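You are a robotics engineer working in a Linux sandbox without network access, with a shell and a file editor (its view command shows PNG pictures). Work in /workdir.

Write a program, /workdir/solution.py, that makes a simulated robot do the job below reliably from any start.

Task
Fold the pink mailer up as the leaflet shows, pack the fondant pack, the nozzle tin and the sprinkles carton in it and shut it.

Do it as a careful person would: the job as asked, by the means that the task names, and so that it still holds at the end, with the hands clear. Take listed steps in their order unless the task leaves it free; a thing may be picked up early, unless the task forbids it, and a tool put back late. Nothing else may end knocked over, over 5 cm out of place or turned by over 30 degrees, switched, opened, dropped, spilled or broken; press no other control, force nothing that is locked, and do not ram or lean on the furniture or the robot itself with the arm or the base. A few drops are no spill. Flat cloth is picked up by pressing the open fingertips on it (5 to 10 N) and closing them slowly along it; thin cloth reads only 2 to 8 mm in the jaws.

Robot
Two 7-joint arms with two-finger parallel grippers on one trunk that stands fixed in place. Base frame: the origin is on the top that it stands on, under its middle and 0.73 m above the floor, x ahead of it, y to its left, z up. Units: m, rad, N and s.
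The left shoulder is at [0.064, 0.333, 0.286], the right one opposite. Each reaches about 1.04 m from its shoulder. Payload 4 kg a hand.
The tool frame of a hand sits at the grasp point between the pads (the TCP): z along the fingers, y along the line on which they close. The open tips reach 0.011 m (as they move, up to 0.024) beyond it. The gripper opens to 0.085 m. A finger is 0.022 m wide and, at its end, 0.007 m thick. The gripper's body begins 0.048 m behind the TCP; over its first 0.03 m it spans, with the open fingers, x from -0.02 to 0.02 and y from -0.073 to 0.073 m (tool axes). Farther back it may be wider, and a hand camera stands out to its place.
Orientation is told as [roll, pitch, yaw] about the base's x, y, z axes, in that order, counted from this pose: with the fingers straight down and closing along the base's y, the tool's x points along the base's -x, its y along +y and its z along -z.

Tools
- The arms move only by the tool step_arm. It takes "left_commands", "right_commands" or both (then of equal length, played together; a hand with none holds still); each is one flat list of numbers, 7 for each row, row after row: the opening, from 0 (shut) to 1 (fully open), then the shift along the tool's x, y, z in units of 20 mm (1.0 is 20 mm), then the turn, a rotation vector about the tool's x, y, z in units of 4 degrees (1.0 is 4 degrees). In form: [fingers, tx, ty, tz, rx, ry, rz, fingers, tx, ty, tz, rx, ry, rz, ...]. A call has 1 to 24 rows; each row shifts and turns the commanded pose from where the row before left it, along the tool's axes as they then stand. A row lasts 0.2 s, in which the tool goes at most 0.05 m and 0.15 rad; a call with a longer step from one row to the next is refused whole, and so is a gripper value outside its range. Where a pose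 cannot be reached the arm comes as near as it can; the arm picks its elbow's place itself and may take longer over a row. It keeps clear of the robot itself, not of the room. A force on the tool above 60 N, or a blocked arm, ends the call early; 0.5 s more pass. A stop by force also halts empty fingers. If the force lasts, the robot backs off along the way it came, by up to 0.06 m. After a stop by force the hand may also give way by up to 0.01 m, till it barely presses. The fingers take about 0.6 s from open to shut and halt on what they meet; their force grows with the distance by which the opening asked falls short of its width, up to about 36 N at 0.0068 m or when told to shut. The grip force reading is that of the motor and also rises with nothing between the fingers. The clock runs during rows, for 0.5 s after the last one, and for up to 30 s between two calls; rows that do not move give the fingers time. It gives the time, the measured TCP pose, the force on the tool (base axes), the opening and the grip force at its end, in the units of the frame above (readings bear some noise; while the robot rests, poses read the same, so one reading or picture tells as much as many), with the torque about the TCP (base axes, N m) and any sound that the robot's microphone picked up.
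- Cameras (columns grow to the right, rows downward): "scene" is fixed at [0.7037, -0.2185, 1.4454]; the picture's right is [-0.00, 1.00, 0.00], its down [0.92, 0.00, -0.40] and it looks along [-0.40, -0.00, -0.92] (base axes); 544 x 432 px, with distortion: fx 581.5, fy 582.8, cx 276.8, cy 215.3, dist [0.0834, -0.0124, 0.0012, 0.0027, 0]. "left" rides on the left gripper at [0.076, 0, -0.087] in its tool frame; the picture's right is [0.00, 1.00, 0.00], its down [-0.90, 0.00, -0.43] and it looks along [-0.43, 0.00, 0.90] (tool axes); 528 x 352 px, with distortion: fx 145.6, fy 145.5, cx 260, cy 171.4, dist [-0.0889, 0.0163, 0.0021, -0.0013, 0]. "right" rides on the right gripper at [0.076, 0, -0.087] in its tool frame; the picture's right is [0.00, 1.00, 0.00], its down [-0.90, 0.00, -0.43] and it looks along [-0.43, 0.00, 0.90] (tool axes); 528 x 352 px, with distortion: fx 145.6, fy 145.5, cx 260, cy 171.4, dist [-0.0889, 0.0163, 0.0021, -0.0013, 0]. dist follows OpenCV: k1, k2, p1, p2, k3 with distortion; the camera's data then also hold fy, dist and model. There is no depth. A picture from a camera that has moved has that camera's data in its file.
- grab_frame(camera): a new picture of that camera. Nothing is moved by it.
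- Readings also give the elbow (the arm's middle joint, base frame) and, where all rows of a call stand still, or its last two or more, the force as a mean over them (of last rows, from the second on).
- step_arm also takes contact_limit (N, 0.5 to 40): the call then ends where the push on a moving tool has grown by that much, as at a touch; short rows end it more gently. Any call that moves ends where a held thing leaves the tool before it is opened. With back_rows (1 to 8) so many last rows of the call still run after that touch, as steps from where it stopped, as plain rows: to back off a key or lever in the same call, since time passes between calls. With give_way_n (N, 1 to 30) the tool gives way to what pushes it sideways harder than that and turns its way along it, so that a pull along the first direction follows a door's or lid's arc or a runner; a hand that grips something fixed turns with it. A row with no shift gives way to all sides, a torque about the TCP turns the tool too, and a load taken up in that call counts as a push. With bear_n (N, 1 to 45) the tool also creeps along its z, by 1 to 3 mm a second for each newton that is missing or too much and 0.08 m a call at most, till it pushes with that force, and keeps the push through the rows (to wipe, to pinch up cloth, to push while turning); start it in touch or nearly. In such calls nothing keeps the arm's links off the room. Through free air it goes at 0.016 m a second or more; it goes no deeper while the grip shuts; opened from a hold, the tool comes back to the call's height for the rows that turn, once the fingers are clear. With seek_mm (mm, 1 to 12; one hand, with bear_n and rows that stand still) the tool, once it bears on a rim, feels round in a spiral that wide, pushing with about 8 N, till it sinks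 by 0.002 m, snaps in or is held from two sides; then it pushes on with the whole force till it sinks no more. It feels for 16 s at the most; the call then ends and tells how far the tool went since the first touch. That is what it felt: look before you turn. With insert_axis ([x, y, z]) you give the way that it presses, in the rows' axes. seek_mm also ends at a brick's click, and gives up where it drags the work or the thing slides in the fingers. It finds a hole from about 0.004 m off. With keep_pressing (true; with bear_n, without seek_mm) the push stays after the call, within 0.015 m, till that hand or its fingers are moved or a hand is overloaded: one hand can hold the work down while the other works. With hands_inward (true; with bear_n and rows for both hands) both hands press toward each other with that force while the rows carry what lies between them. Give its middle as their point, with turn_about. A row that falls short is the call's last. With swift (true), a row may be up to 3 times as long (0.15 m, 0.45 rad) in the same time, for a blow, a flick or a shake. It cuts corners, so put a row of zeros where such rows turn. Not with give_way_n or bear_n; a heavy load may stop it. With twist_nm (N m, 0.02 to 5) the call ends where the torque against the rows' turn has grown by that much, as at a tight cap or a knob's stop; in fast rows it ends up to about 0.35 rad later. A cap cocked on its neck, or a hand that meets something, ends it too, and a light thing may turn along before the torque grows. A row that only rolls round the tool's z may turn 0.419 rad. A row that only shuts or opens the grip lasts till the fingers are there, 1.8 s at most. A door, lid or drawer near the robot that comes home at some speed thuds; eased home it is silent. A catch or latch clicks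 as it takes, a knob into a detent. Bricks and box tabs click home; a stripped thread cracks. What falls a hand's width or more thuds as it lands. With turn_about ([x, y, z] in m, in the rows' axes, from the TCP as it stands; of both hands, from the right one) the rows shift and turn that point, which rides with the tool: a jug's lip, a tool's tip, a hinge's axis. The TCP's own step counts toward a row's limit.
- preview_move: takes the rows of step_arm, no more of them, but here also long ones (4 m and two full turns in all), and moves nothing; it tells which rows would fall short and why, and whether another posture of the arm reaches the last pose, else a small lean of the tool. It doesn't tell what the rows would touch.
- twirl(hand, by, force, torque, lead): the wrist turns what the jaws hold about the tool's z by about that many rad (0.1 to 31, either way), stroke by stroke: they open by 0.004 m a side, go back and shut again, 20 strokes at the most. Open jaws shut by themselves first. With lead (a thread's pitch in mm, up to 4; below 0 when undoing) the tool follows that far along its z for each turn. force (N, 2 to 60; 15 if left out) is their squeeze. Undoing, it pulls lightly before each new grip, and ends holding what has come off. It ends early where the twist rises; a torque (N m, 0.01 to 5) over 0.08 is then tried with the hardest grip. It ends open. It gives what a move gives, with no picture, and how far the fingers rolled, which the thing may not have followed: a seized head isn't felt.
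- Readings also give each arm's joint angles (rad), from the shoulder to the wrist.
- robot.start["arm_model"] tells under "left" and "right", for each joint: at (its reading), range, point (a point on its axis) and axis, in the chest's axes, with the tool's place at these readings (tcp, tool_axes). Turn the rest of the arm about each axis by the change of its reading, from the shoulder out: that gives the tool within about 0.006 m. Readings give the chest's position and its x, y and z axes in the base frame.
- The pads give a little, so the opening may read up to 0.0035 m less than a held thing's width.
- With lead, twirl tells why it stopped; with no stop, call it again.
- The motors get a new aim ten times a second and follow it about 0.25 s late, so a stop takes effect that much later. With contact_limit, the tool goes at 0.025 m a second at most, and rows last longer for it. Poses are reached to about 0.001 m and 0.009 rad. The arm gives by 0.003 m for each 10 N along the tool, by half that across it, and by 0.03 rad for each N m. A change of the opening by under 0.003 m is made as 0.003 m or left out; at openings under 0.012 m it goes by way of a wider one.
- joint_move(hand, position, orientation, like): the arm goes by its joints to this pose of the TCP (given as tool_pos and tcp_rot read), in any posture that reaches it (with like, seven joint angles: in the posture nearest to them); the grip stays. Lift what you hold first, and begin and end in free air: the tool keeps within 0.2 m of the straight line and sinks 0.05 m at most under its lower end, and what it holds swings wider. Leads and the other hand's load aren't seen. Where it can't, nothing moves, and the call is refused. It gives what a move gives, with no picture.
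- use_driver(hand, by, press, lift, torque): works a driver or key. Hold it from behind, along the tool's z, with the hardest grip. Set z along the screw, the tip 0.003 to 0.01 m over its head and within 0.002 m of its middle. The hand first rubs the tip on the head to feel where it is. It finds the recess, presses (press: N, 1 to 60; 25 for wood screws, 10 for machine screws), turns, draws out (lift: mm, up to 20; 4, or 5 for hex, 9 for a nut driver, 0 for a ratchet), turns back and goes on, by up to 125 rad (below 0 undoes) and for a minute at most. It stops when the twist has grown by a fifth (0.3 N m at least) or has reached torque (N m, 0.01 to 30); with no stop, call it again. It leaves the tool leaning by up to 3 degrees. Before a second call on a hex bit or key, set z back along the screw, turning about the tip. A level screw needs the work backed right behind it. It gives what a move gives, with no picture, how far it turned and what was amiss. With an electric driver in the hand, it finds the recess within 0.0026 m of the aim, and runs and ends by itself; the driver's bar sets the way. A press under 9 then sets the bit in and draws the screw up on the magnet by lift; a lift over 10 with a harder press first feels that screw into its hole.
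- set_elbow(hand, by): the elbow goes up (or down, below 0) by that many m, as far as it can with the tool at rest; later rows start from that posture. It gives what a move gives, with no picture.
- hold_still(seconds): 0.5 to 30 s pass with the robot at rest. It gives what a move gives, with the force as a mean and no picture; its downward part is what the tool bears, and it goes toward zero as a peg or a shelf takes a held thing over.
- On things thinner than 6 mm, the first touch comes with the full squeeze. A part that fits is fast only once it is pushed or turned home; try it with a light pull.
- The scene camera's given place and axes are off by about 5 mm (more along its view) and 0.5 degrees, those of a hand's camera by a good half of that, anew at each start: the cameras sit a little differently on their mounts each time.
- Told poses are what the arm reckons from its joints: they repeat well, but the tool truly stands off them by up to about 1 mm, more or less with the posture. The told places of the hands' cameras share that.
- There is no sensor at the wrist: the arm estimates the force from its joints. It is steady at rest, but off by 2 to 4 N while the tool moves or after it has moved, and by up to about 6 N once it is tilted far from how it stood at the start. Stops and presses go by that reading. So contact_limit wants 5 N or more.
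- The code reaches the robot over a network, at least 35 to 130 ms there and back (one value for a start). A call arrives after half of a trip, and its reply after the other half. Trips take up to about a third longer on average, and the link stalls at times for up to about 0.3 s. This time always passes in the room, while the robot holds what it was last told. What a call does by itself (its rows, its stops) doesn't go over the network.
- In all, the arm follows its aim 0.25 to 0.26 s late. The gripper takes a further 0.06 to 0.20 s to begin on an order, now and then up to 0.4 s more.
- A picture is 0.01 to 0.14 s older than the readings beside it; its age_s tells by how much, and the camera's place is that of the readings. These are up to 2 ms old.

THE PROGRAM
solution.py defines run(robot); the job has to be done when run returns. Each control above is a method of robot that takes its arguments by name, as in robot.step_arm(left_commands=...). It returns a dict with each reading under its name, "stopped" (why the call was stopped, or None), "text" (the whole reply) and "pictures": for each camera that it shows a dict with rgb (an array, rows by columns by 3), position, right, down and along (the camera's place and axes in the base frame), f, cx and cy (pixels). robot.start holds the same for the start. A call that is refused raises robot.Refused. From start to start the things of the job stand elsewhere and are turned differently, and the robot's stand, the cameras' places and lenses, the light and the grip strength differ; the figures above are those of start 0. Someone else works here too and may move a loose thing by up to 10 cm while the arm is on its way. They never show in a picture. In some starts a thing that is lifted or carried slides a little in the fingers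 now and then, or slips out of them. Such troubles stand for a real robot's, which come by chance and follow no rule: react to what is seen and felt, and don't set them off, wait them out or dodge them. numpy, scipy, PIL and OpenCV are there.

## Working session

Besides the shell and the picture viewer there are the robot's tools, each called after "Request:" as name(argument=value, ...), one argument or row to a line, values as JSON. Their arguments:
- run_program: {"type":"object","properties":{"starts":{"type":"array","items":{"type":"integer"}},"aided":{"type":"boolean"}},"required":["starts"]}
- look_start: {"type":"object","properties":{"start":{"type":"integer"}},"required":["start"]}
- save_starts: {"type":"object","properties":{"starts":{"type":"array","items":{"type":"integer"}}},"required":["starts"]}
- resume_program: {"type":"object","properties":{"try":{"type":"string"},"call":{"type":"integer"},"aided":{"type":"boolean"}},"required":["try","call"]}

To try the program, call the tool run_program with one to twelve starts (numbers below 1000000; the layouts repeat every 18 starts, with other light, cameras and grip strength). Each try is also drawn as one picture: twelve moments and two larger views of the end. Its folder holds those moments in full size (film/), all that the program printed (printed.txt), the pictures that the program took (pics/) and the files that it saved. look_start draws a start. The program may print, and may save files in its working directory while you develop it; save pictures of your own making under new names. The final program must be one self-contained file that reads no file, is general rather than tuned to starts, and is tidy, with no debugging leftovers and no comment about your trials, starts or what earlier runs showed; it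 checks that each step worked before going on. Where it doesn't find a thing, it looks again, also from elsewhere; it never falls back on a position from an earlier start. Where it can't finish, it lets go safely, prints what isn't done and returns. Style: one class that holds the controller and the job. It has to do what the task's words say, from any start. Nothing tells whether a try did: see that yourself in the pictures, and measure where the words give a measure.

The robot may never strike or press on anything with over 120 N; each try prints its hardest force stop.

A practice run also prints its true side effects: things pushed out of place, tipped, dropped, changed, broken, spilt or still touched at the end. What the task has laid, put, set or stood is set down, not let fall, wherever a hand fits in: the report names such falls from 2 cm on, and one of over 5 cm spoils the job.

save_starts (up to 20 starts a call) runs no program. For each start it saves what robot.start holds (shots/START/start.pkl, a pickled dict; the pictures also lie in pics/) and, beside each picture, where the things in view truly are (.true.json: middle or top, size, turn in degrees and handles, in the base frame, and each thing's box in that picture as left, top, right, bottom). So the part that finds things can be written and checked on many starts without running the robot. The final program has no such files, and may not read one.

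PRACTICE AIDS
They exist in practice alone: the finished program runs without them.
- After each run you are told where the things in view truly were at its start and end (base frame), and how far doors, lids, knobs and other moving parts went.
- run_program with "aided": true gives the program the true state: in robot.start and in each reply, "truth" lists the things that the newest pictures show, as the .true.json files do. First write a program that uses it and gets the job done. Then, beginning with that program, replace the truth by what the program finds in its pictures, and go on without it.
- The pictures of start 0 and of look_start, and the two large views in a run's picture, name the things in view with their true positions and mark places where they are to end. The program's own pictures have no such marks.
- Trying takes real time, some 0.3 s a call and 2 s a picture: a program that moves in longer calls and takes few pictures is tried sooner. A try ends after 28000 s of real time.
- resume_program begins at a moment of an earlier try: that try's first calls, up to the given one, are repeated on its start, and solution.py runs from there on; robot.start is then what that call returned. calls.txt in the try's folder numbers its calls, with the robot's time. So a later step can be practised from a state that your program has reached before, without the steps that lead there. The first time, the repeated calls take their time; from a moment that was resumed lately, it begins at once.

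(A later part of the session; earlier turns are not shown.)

```bash
cd /workdir; cat src/c_vis.py src/d_pack.py
```

```text
    # ---- Pictures ----

    def photo(self, *cameras):
        return [self.view(camera, self.note(self.robot.grab_frame(camera=camera))['pictures'][camera])
                for camera in cameras]

    def view(self, camera, picture):
        """Straightens a picture and sorts its pixels into the colours of the job."""
        f, centre = picture['f'], np.array([picture['cx'], picture['cy']])
        lens = np.array([[f, 0, centre[0]], [0, picture.get('fy', f), centre[1]], [0, 0, 1.]])
        centre = centre + 24
        height, width = np.array(picture['rgb'].shape[:2]) + 48
        pinhole = np.array([[f, 0, centre[0]], [0, f, centre[1]], [0, 0, 1.]])
        maps = cv2.initUndistortRectifyMap(lens, np.array(picture.get('dist', [0] * 5), float), None, pinhole,
                                           (int(width), int(height)), cv2.CV_32FC1)
        rgb = cv2.remap(np.asarray(picture['rgb'], np.float32), *maps, cv2.INTER_LINEAR)
        rgb = cv2.GaussianBlur(rgb, (0, 0), .7)
        light = rgb.max(axis=2)
        chroma = np.log((rgb[..., ::2] + 8) / (rgb[..., 1:2] + 8))
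        for window in (.14, .07):
            grey = (light > 85) & (np.abs(chroma - self.white[camera]).max(axis=2) < window)
            if grey.sum() > 3000:
                self.white[camera] = np.median(chroma[grey], axis=0)
        red, blue = np.moveaxis(chroma - self.white[camera], 2, 0)
        dark = light < .42 * (np.median(light[grey]) if grey.any() else 170)
        floor = (blue < -.1) & (blue > -.45) | dark
        floor = cv2.dilate(cv2.morphologyEx(floor.astype(np.uint8), cv2.MORPH_OPEN, square(21)), square(9)) > 0
        floor &= blue > -.5
        colours = {'fondant pack': np.min([blue / .34, (blue - .6 * red) / .22, (red + .02) / .12], axis=0),
                   'nozzle tin': -red / .42, 'sprinkles carton': (-blue - .14) / .26 * ~floor}
        colours = {name: np.clip(level, 0, 1) * (light > 40) for name, level in colours.items()}
        goods = sum(colours.values()) > .5
        pinkness = (red + .55 * blue - .16).astype(np.float32)
        pink = (pinkness > 0) & ~goods & (light > 40)
        told = frame(1000 * np.array(picture['position']), Rotation.from_matrix(
            np.column_stack([picture['right'], picture['down'], picture['along']])).as_matrix())
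        view = SimpleNamespace(camera=camera, told=told, f=f, centre=centre, light=light, colours=colours)
        view.pink = cv2.morphologyEx(pink.astype(np.uint8), cv2.MORPH_CLOSE, square(3))
        view.patches = cv2.connectedComponents(cv2.dilate(view.pink, square(5)))[1]
        dark = cv2.morphologyEx((dark & ~pink & ~goods).astype(np.uint8), cv2.MORPH_OPEN, square(5))
        view.hidden = (cv2.dilate(dark, square(7)) > 0) | self.behind_arms(view)
        view.blind = view.hidden | (cv2.dilate(goods.astype(np.uint8), square(7)) > 0)
        view.ground = np.where(floor, -1, 1) * ~view.blind
        rows, columns = np.nonzero(view.pink & ~cv2.erode(view.pink, square(3)) & ~view.blind)
        slope = np.column_stack([cv2.Sobel(pinkness, -1, *order)[rows, columns] / 8 for order in ((1, 0), (0, 1))])
        steep = np.maximum(np.linalg.norm(slope, axis=1), 1e-6)
        depth = pinkness[rows, columns] / steep
        sharp = (steep > .025) & (np.abs(depth) < 2)
        view.normals = -unit(slope[sharp])
        view.edges = np.column_stack([columns, rows])[sharp] + view.normals * depth[sharp, None]
        return view

    def behind_arms(self, view):
        """The pixels of a view that an arm may cover."""
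        balls = [TRUNK + (0, 0, 0, 5)]
        for hand in HANDS:
            tool, elbow = self.measured(hand), 1000 * np.array(self.last[hand + '_elbow'])
            parts = hand_balls(tool, self.opening(hand))
            links = [(SHOULDER[hand], elbow)] + [(elbow, (tool @ WRIST)[:3])] * (hand != view.camera)
            balls += [(*point, 62) for link in links for point in np.linspace(*link, 12)]
            balls.append(parts[:14] if hand == view.camera else parts + (0, 0, 0, 5))
        balls = np.vstack(balls)
        offsets = carry(np.linalg.inv(view.told), balls[:, :3])
        limit = np.sqrt(np.maximum(1 - (balls[:, 3] / np.linalg.norm(offsets, axis=1)) ** 2, .3))
        height, width = view.pink.shape
        pixels = (np.dstack(np.meshgrid(np.arange(2, width, 4), np.arange(2, height, 4))) - view.centre) / view.f
        rays = unit(np.dstack([pixels, np.ones(pixels.shape[:2])]))
        covered = (rays @ unit(offsets).T > limit).any(axis=2)
        return cv2.resize(covered.astype(np.uint8), (width, height), interpolation=cv2.INTER_NEAREST) > 0

    def eye(self, view, belief=None):
        """The camera's pose, with the error of its mount taken out."""
        error = np.array([(belief or self.belief)[view.camera, i] for i in range(6)])
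        return view.told @ frame(error[:3]) @ turn(error[3:], 1)

    def project(self, view, points, belief=None):
        """Pixels and depths of points of the base frame."""
        seen = carry(np.linalg.inv(self.eye(view, belief)), points)
        return view.centre + view.f * seen[..., :2] / np.maximum(seen[..., 2:], 5), seen[..., 2]

    def sample(self, view, image, points):
        """An image's values at points of the base frame; zero outside the view."""
        pixels, depth = self.project(view, points)
        columns, rows = np.moveaxis(np.rint(pixels).astype(int), -1, 0)
        inside = (depth > 5) & (rows >= 0) & (rows < image.shape[0]) & (columns >= 0) & (columns < image.shape[1])
        return image[rows * inside, columns * inside] * inside

    # ---- Finding the mailer ----

    @property
    def site(self):
        return np.array([self.belief[key] for key in SITE])

    @property
    def box(self):
        return on_table(*self.site)

    def panels(self, belief=None):
        """For each panel, the pose that takes its points on the flat blank to the base frame."""
        belief = belief or self.belief
        poses = {None: up(on_table(belief['x'], belief['y'], belief['yaw']), 1.5)}
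        for name, (parent, hinge, axis, _) in PANELS.items():
            poses[name] = poses[parent] @ turn(axis, belief[name], np.array([*hinge, 0.]))
        return np.array([poses[name] for name in PANELS])

    @staticmethod
    def trace_blank():
        """Points along the panels' edges and over their faces, each with its panel's number."""
        edge, face = [], []
        for index, (*_, outline) in enumerate(PANELS.values()):
            corners = np.array([(*corner, 0.) for corner in outline])
            for start, end in zip(corners, np.roll(corners, -1, axis=0)):
                count = int(np.linalg.norm(end - start) / 3) + 1
                edge += [(index, *start + (end - start) * (i + .5) / count, *unit(end - start)) for i in range(count)]
            face += [(index, u, v, 0) for u in range(-216, 217, 16) for v in range(-112, 273, 16)
                     if cv2.pointPolygonTest(np.float32(outline), (u, v), False) > 0]
        return np.array(edge), np.array(face, float)

    @staticmethod
    def folded(poses, traced):
        """Where traced points of the blank are when its panels have these poses."""
        poses = poses[traced[:, 0].astype(int)]
        return np.einsum('nij,nj->ni', poses[:, :3, :3], traced[:, 1:4]) + poses[:, :3, 3]

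    def card(self, belief=None):
        return self.folded(self.panels(belief), self.face_points)

    def silhouette(self, view, belief=None):
        image = np.zeros(view.pink.shape, np.uint8)
        for pose, (*_, outline) in zip(self.panels(belief), PANELS.values()):
            corners = carry(pose, [(*corner, z) for corner in outline for z in (-1.5, 1.5)])
            pixels, depth = self.project(view, corners, belief)
            near, far = corners[depth <= 10], corners[depth > 10]
            if len(near) and len(far):
                share = (10 - depth[depth <= 10, None]) / (depth[depth > 10] - depth[depth <= 10, None])
                cuts = near[:, None] + share[..., None] * (far - near[:, None])
                pixels = self.project(view, np.vstack([far, *cuts]), belief)[0]
            if len(far):
                cv2.fillConvexPoly(image, cv2.convexHull(np.int32(pixels * 8)), 1, shift=3)
        return image

    def match(self, view, gate):
        """Pairs the edge pixels of the pink area with the nearest points on the model's silhouette."""
        poses, image = self.panels(), self.silhouette(view)
        points = self.folded(poses, self.edge_points)
        axes = poses[self.edge_points[:, 0].astype(int), :3, :3]
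        eye = self.eye(view)
        across = np.cross(np.einsum('nij,nj->ni', axes, self.edge_points[:, 4:]), points - eye[:3, 3])
        found = []
        for outward in (across, -across):
            traced = self.edge_points[:, :4].copy()
            traced[:, 3] = 1.5 * np.sign(np.sum(outward * axes[:, :, 2], axis=1))
            pixels, depth = self.project(view, self.folded(poses, traced))
            normals = unit((outward @ eye[:3, :3])[:, :2])
            free = depth > 15
            for step in (1.6, 3):
                column, row = np.clip(np.rint(pixels + step * normals), 0, np.array(image.shape[::-1]) - 1).T
                free &= image[row.astype(int), column.astype(int)] == 0
            found.append(np.hstack([traced, pixels, normals])[free])
        found = np.vstack(found)
        if not len(found) or not len(view.edges):
            return np.zeros((0, 4)), np.zeros((0, 2)), np.zeros((0, 2))
        scale = 2 + 1.5 * gate
        distance, index = cKDTree(found[:, 4:] * (1, 1, scale, scale)).query(
            np.hstack([view.edges, scale * view.normals]))
        near = (distance < 2 + 3 * gate) & (np.sum(found[index, 6:] * view.normals, axis=1) > .7)
        return found[index[near], :4], found[index[near], 6:], view.edges[near]

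    def fit(self, views, play, priors=()):
        """Adjusts the mailer's place, by about `play`, and its folds to the views; returns the place's doubt."""
        priors = {'x': (self.belief['x'], play), 'y': (self.belief['y'], play), 'yaw': (self.belief['yaw'], play / 2),
                  **self.expected, **dict(priors)}
        names, (prior, spread) = list(priors), np.array(list(priors.values()), float).T
        for gate in (6, 4, 3, 2, 1.5, 1, 1):
            pairs = [self.match(view, gate) for view in views]

            def gaps(belief):
                poses = self.panels(belief)
                return np.concatenate([
                    np.sum((self.project(view, self.folded(poses, traced), belief)[0] - edges) * normals, axis=1)
                    + belief[view.camera, 'blur'] for view, (traced, normals, edges) in zip(views, pairs)])

            gap = gaps(self.belief)
            slopes = np.column_stack([(gaps({**self.belief, name: self.belief[name] + .02}) - gap) / .02
                                      for name in names])
            weighted = slopes.T / (1 + (gap / gate) ** 2) ** 2 / (4 + 2 * gate ** 2)
            covariance = np.linalg.inv(weighted @ slopes + np.diag(spread ** -2))
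            values = np.array([self.belief[name] for name in names])
            values -= covariance @ (weighted @ gap + (values - prior) / spread ** 2)
            self.belief.update(zip(names, values))
        return np.sqrt(np.diag(covariance)[:3] @ (1, 1, 3))

    def misfit(self, views, belief=None):
        """The share of the mailer's area in which the model and the views disagree."""
        wrong = area = 0
        for view in views:
            model = self.silhouette(view, belief)
            touched = np.zeros(view.patches.max() + 1, np.uint8)
            touched[view.patches[self.silhouette(view) > 0]] = 1
            pink = touched[view.patches] & view.pink
            wrong += cv2.erode((model != pink) * np.uint8(~view.blind), square(3)).sum()
            area += (pink * ~view.blind).sum()
        return wrong / max(area, 500)

    def search(self, views, reach, yaws):
        """Tries places within reach of the believed one and takes the one that the pink areas bear out best."""
        step, points = 6, carry(np.linalg.inv(self.box), self.card())
        count, margin = int(reach / step), int(np.linalg.norm(points[:, :2], axis=1).max() / step) + 2
        ticks = np.arange(-count - margin, count + margin + 1) * step
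        levels = np.rint(points[:, 2] / 12) * 12
        votes = {}
        for level in set(levels):
            grid = np.dstack(np.meshgrid(ticks + self.belief['x'], ticks + self.belief['y'], level, indexing='ij'))
            votes[level] = sum(self.sample(view, view.pink - 1. * (~view.blind & (view.pink == 0)), grid)
                               for view in views)
        results = []
        for yaw in yaws:
            cells = np.rint(carry(turn(Z, yaw), points)[:, :2] / step).astype(int) + margin
            score = sum(votes[level][i:i + 2 * count + 1, j:j + 2 * count + 1] for (i, j), level in zip(cells, levels))
            results.append((score.max(), yaw, *np.unravel_index(score.argmax(), score.shape)))
        _, yaw, i, j = max(results)
        self.belief.update(x=self.belief['x'] + (i - count) * step, y=self.belief['y'] + (j - count) * step, yaw=yaw)

    def locate(self, views):
        """Fits the mailer to views, and searches further off if it does not match where it was."""
        before = dict(self.belief)
        doubt, error = self.fit(views, 6), self.misfit(views)
        if error > .04:
            near, self.belief = self.belief, before
            self.search(views, 130, before['yaw'] + np.arange(-48, 49, 6))
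            far_doubt, far_error = self.fit(views, 12), self.misfit(views)
            if far_error < .8 * error:
                return far_doubt, far_error
            self.belief = near
        return doubt, error

    def look(self, cameras=HANDS):
        """Finds the mailer anew. Returns the views and how far its floor's corners are from where they were."""
        before, views = dict(self.belief), self.photo(*cameras)
        corners = carry(self.box, FLOOR_CORNERS)
        doubt, error = self.locate(views)
        if doubt > 1.3 or error > .04:
            self.belief = before
            views += self.photo(*(camera for camera in CAMERAS if camera not in cameras))
            doubt, error = self.locate(views)
        if doubt > 4 or error > .25:
            raise RuntimeError('the mailer cannot be made out')
        return views, np.linalg.norm(carry(self.box, FLOOR_CORNERS) - corners, axis=1).max()

    def expect(self, angles, spread=4):
        for name, angle in angles.items():
            self.belief[name], self.expected[name] = angle, (angle, spread)

    def gauge(self, name, views, angles):
        """Tries angles for a fold and keeps the one that suits the views clearly better than the believed one."""
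        errors = [self.misfit(views, {**self.belief, name: angle}) for angle in angles]
        if min(errors) < .8 * self.misfit(views) - .002:
            self.expect({name: angles[np.argmin(errors)]}, 6)
< truncated lines 259-353 >
...(0, spread * (1.7 if camera == 'scene' else 1)) for camera in CAMERAS
                  for part, spread in zip((*range(6), 'blur'), (2, 2, 2.5, .2, .2, .2, .3))}
        self.fit(views, 20, mounts)
        if self.misfit(views[-3:]) > .1:
            raise RuntimeError('the flat mailer is not found')
        self.overview = views
        self.room = 450 if self.over_table([(x, y, 0) for x in (440, 480) for y in (-200, 0, 200)]) else 700
        for name in ITEMS:
            self.find(name, views)

    def over_table(self, points):
        return all(sum(self.sample(view, view.ground, np.array(points) * (1, 1, 0)) for view in self.overview) > 0)

    def find(self, name, views):
        """Finds a thing in views; where they do not show it, the hands look from further places."""
        stations = [(hand, aim((x, y * side, 220), camera * side, (lean, 0)))
                    for x, y, camera, lean in ((280, 130, 20, 15), (270, 500, 30, 15), (330, 300, -60, 0))
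                    for hand, side in FLANK.items()]
        thing = self.spot(name, views)
        while not thing and stations:
            hand, pose = stations.pop(0)
            self.travel({hand: pose}, WORLD)
            views = views + self.photo(hand, 'scene')
            thing = self.spot(name, views)
            self.rest(hand)
        if not thing:
            raise RuntimeError(f'the {name} is not found')
        self.things[name] = thing

    # ---- Carrying the things ----

    @staticmethod
    def block(pose, size, along=True):
        """Balls that fill a thing; its length lies along the pose's x, or else along its y."""
        offsets = np.outer(np.linspace(-.5, .5, 3) * (size[0] - size[1] + 6), X if along else Y) + size[2] / 2 * Z
        return np.column_stack([carry(pose, offsets), [size[1] / 2 + 1] * 3])

    def standing(self):
        """Balls that fill the trunk and the raised panels of the mailer."""
        card = self.card()
        card = card[card[:, 2] > 12]
        return np.vstack([TRUNK, np.column_stack([card, [5] * len(card)])])

    def others(self, name):
        """Balls that fill the other things on the table."""
        return np.vstack([np.zeros((0, 4))] + [self.block(thing.pose, thing.size) for key, thing in self.things.items()
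                                               if key != name and key not in self.packed])

    def free(self, hand, pose, gap, obstacles):
        """Whether an arm can hold a pose with its hand clear of the obstacles, the table and the room."""
        balls = hand_balls(pose, gap)
        return (NEAREST_WRIST - 1 < np.linalg.norm((pose @ WRIST)[:3] - SHOULDER[hand]) < 690
                and (balls[6:, 2] - balls[6:, 3]).min() > 6 and (balls[:, 0] - balls[:, 3]).min() > -125
                and (balls[:, 0] + balls[:, 3]).max() < self.room and clearance(balls, obstacles) > 3)

    def strain(self, hand, pose, gap, obstacles):
        """How awkward a pose is for an arm; infinite where it is not to be had."""
        roll, _, bearing = self.posture(hand, pose)
        twist = abs(wrap(roll - bearing))
        if twist > 152 or not self.free(hand, pose, gap, obstacles):
            return np.inf
        return max(0, twist - 120) / 2 + max(0, np.linalg.norm((pose @ WRIST)[:3] - SHOULDER[hand]) - 480) / 4

    def grasps(self, name, pose, hands=HANDS, turns=(0, 90, 180, 270), leans=range(-40, 49, 8)):
        """Ways to take a thing that lies in a pose: the hand leans along the faces that it squeezes."""
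        size = self.things[name].size
        for hand in hands:
            obstacles = np.vstack([self.standing(), self.others(name), hand_balls(self.target[HANDS[hand == 'left']], 85)])
            for angle, lean in itertools.product(turns, leans):
                width = size[angle % 180 == 0]
                hold = aim((0, 0, 5 + 11 * abs(sin(lean))), 0, (lean, 0), width)
                gap = min(85, width + 26)
                strain = self.strain(hand, pose @ turn(Z, angle) @ hold, gap, obstacles)
                if strain < np.inf:
                    cost = strain + abs(lean - 8) / 2 + 30 * (angle % 180 > 0) + 25 * (FLANK[hand] * pose[1, 3] < -40)
                    yield SimpleNamespace(hand=hand, angle=angle, hold=hold, width=width, gap=gap, obstacles=obstacles,
                                          cost=cost)

    def packing_grasps(self, name, pose, hands=HANDS):
        """Grasps that lean away from the standing lid once the thing is in the mailer."""
        return self.grasps(name, pose, hands, (0, 180), (8, 16, 24, 30))

    def way(self, grasp, start, goal, size=None):
        """Poses on to a goal, straight or by a detour in front of the trunk, that keep the hand and its load clear."""
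        hand, gap = grasp.hand, grasp.width if size else grasp.gap
        behind = start if start is not None and start[0, 3] < goal[0, 3] else goal
        for detour in (0, 140):
            via = frame((detour, 0, 0)) @ behind
            leg = [frame((share * detour, 0, 0)) @ behind for share in (0, .5, 1)] if detour else []
            poses = leg[1:] + self.route(hand, goal, via) if behind is start else self.route(hand, via, start) + leg[1::-1]
            loads = [self.block(pose @ np.linalg.inv(grasp.hold), size, grasp.angle % 180 == 0)
                     for pose in poses] if size else []
            if (all(self.free(hand, pose, gap, grasp.obstacles) for pose in poses)
                    and all(clearance(load, self.standing()) > 0 for load in loads)):
                return poses
        return None

    def choose(self, name, grasps, destinations):
        """The cheapest grasp that the arm can follow unhindered to one of its destinations, with the ways there.

        A destination is a list of poses that the thing passes.
        """
        thing = self.things[name]
        for grasp in sorted(grasps, key=lambda grasp: grasp.cost)[:24]:
            hand, take = grasp.hand, thing.pose @ turn(Z, grasp.angle) @ grasp.hold
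            grasp.there = self.way(grasp, None, up(drawn_back(take, 20), 35))
            if not grasp.there or not self.reaches(hand, grasp.there + [take]):
                continue
            for stations in destinations(grasp)[:8]:
                first, *rest = (station @ grasp.hold for station in stations)
                grasp.onward = self.way(grasp, up(take, CARRY_HEIGHT), first, thing.size)
                if (grasp.onward and all(self.free(hand, pose, grasp.width, grasp.obstacles) for pose in rest)
                        and self.reaches(hand, grasp.there[1::2] + [take] + grasp.onward + rest)):
                    return grasp
        return None

    def reaches(self, hand, poses):
        rows = self.rows(self.target[hand], [(pose, 60) for pose in poses])
        try:
            return 'fall short' not in self.robot.preview_move(**{hand + '_commands': rows})['text']
        except self.robot.Refused:
            return False

    def pick_up(self, name, grasp):
        """Takes a thing, after a last look at it from close by."""
        hand = grasp.hand
        self.grip({hand: grasp.gap})
        self.move(hand, *grasp.there, base=WORLD, speed=240, spin=42)
        before = self.things[name]
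        thing = self.fit_thing(name, self.photo(hand), before.pose[:2, 3], before.size)
        change = np.linalg.inv(before.pose) @ thing.pose if thing and thing.misfit < .6 else frame((100, 0, 0))
        angle = wrap(2 * heading(change[:, 0])) / 2
        if np.linalg.norm(change[:2, 3]) > 14 or abs(angle) > 14:
            raise RuntimeError(f'the {name} is not where it was')
        take = before.pose @ on_table(*change[:2, 3], angle + grasp.angle) @ grasp.hold
        self.move(hand, up(drawn_back(take, 12), 12), base=WORLD)
        self.move(hand, take, base=WORLD, speed=60)
        self.grip({hand: 0})
        if abs(self.opening(hand) - grasp.width) > 7:
            self.grip({hand: grasp.gap})
            raise RuntimeError(f'the fingers did not close on the {name}')
        self.held = (name, grasp)
        self.lift(hand, CARRY_HEIGHT)

    def take_along(self, poses):
        name, grasp = self.held
        self.move(grasp.hand, *poses, base=WORLD, speed=160)
        if self.opening(grasp.hand) < grasp.width - 9:
            raise RuntimeError(f'the {name} has slipped out')

    def set_down(self, level):
        """Lowers the held thing till it stands, at the level or earlier, lets go and returns its pose."""
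        name, grasp = self.held
        hand = grasp.hand
        load = lambda: self.target[hand] @ np.linalg.inv(grasp.hold)
        self.move(hand, up(self.target[hand], min(0, level + 14 - load()[2, 3])), base=WORLD, speed=90)
        self.move(hand, up(self.target[hand], level - .5 - load()[2, 3]), base=WORLD, speed=25, contact_limit=8)
        pose, self.held = load(), None
        self.grip({hand: grasp.width + 9})
        self.move(hand, up(drawn_back(self.target[hand], 25), 30), base=WORLD, speed=100)
        return pose

    def let_down(self):
        """Ends a carry that went wrong."""
        name, grasp = self.held
        if self.opening(grasp.hand) > grasp.width - 9:
            self.target[grasp.hand] = self.measured(grasp.hand)
            self.move(grasp.hand, up(self.target[grasp.hand], 8 - self.target[grasp.hand][2, 3]), base=WORLD,
                      speed=25, contact_limit=8)
        self.held = None
        self.slipped.add(name)
        self.grip({grasp.hand: grasp.width + 9})

    def refind(self, name):
        self.find(name, self.photo(*CAMERAS))

    def park(self, name, keep_clear):
        """Moves a thing to a free place on the table from which it can be packed."""
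        thing, others, places = self.things[name], self.others(name), {hand: [] for hand in HANDS}
        for hand, x, y, yaw in itertools.product(HANDS, (220, 255, 290, 335), range(280, 440, 25), range(0, 180, 30)):
            if x > 300 and hand == 'left':
                continue
            pose = on_table(x, y * FLANK[hand], yaw)
            balls = self.block(pose, thing.size)
            if (clearance(balls, keep_clear) > 8 and clearance(balls, others) > 28
                    and self.over_table(carry(pose, list(itertools.product((-48, 48), (-32, 32), [0]))))):
                cost = min((grasp.cost for grasp in self.packing_grasps(name, pose, [hand])), default=80)
                places[hand].append((cost + y / 12, pose))

        def destinations(grasp):
            stations = [(cost, pose @ turn(Z, grasp.angle + flip)) for cost, pose in places[grasp.hand] for flip in (0, 180)]
            stations = [(cost + self.strain(grasp.hand, pose @ grasp.hold, grasp.width + 9, grasp.obstacles), pose)
                        for cost, pose in stations]
            return [[up(pose, CARRY_HEIGHT)] for cost, pose in sorted(stations, key=lambda item: item[0]) if cost < np.inf]

        grasp = self.choose(name, self.grasps(name, thing.pose), destinations)
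        if not grasp:
            raise RuntimeError(f'there is no way to move the {name}')
        self.pick_up(name, grasp)
        self.take_along(grasp.onward)
        pose = self.set_down(0)
        thing.pose = on_table(*pose[:2, 3], heading(pose[:, 0]) - grasp.angle)
        self.rest(grasp.hand)

    def swept(self):
        """Balls that cover the table where the mailer is going to slide, first flat and then with its lid raised."""
        sites = [self.site, *((*place, self.site[2]) for place in self.drag_track()), *PLACES.values()]
        rim, points = self.edge_points[::4, 1:4], []
        for start, goal in zip(sites, sites[1:]):
            if goal is PLACES['first end']:
                rim = rim[(np.abs(rim[:, :2]) < (165, 70)).all(axis=1)]
            points += [carry(on_table(*site), rim) for site in (start, *glide(start, goal, 12))]
        points = np.unique(np.rint(np.vstack(points) / 8), axis=0) * 8
        return np.column_stack([points + 12 * Z, [18] * len(points)])

    def clear_table(self):
        """Moves the things that lie in the blank's way."""
        zone = self.swept()
        for name in sorted(ITEMS, key=lambda name: -self.things[name].pose[0, 3]):
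            def make_way(again):
                if again:
                    self.refind(name)
                thing = self.things[name]
                handy = any(grasp.cost < 9 for grasp in self.packing_grasps(name, thing.pose))
                if not handy or clearance(self.block(thing.pose, thing.size), zone) < 0:
                    self.park(name, zone)
            self.attempt(f'moving the {name} aside', make_way, 4)

    def pack(self, name, again):
        """Sets a thing down in its place in the mailer, lengthwise from front to back."""
        views = self.look(CAMERAS)[0]
        if again and self.inside(name):
            return
        if again:
            self.find(name, views)
        slot = lambda: self.box @ up(on_table(ITEMS[name][2], 4, -90), 74)
        gate = lambda hand, height: self.box @ up(on_table(190 * FLANK[hand], -10, -90), height)
        for _ in range(3):
            grasp = self.choose(name, self.packing_grasps(name, self.things[name].pose),
                                lambda grasp: [[gate(grasp.hand, CARRY_HEIGHT), gate(grasp.hand, 74), slot()]])
            if grasp:
                break
            self.park(name, np.column_stack([self.card() * (1, 1, 0), [70] * len(self.face_points)]))
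        else:
            raise RuntimeError(f'there is no way to pack the {name}')
        hand = grasp.hand
        self.pick_up(name, grasp)
        self.take_along(grasp.onward)
        self.look()
        self.take_along([gate(hand, 74) @ grasp.hold, slot() @ grasp.hold])
        height = self.set_down(3)[2, 3]
        self.lift(hand, 45)
        if height > 14 or not self.inside(name, [hand]):
            raise RuntimeError(f'the {name} does not lie in the mailer')
        self.packed.append(name)
        if len(self.packed) == 2:
            self.spread(hand)
        self.rest(hand)

    def inside(self, name, hands=HANDS):
        """Whether a look from above shows a thing within the mailer's walls."""
        hand = hands[0]
        self.travel({hand: aim((ITEMS[name][2], 20, 110), -90, (0, -12), 50)})
        views = self.photo(hand)
        grid = carry(self.box, list(itertools.product(range(-92, 93, 4), range(-52, 53, 4), [26])))
        found = 16 * (self.sample(views[0], views[0].colours[name], grid) > .5).sum() > 500
        if hands is HANDS:
            self.rest(hand)
        return found

    def spread(self, hand):
        """Opens the fingers between the first two things to make room for the third."""
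        between = lambda z: aim((0, 4, z), -90, (0, -8))
        self.grip({hand: 0})
        self.move(hand, between(80), between(35))
        self.move(hand, between(8), speed=25, contact_limit=8)
        for gap in (30, 44, 58, 20):
            self.grip({hand: gap})
        self.move(hand, between(100))
```

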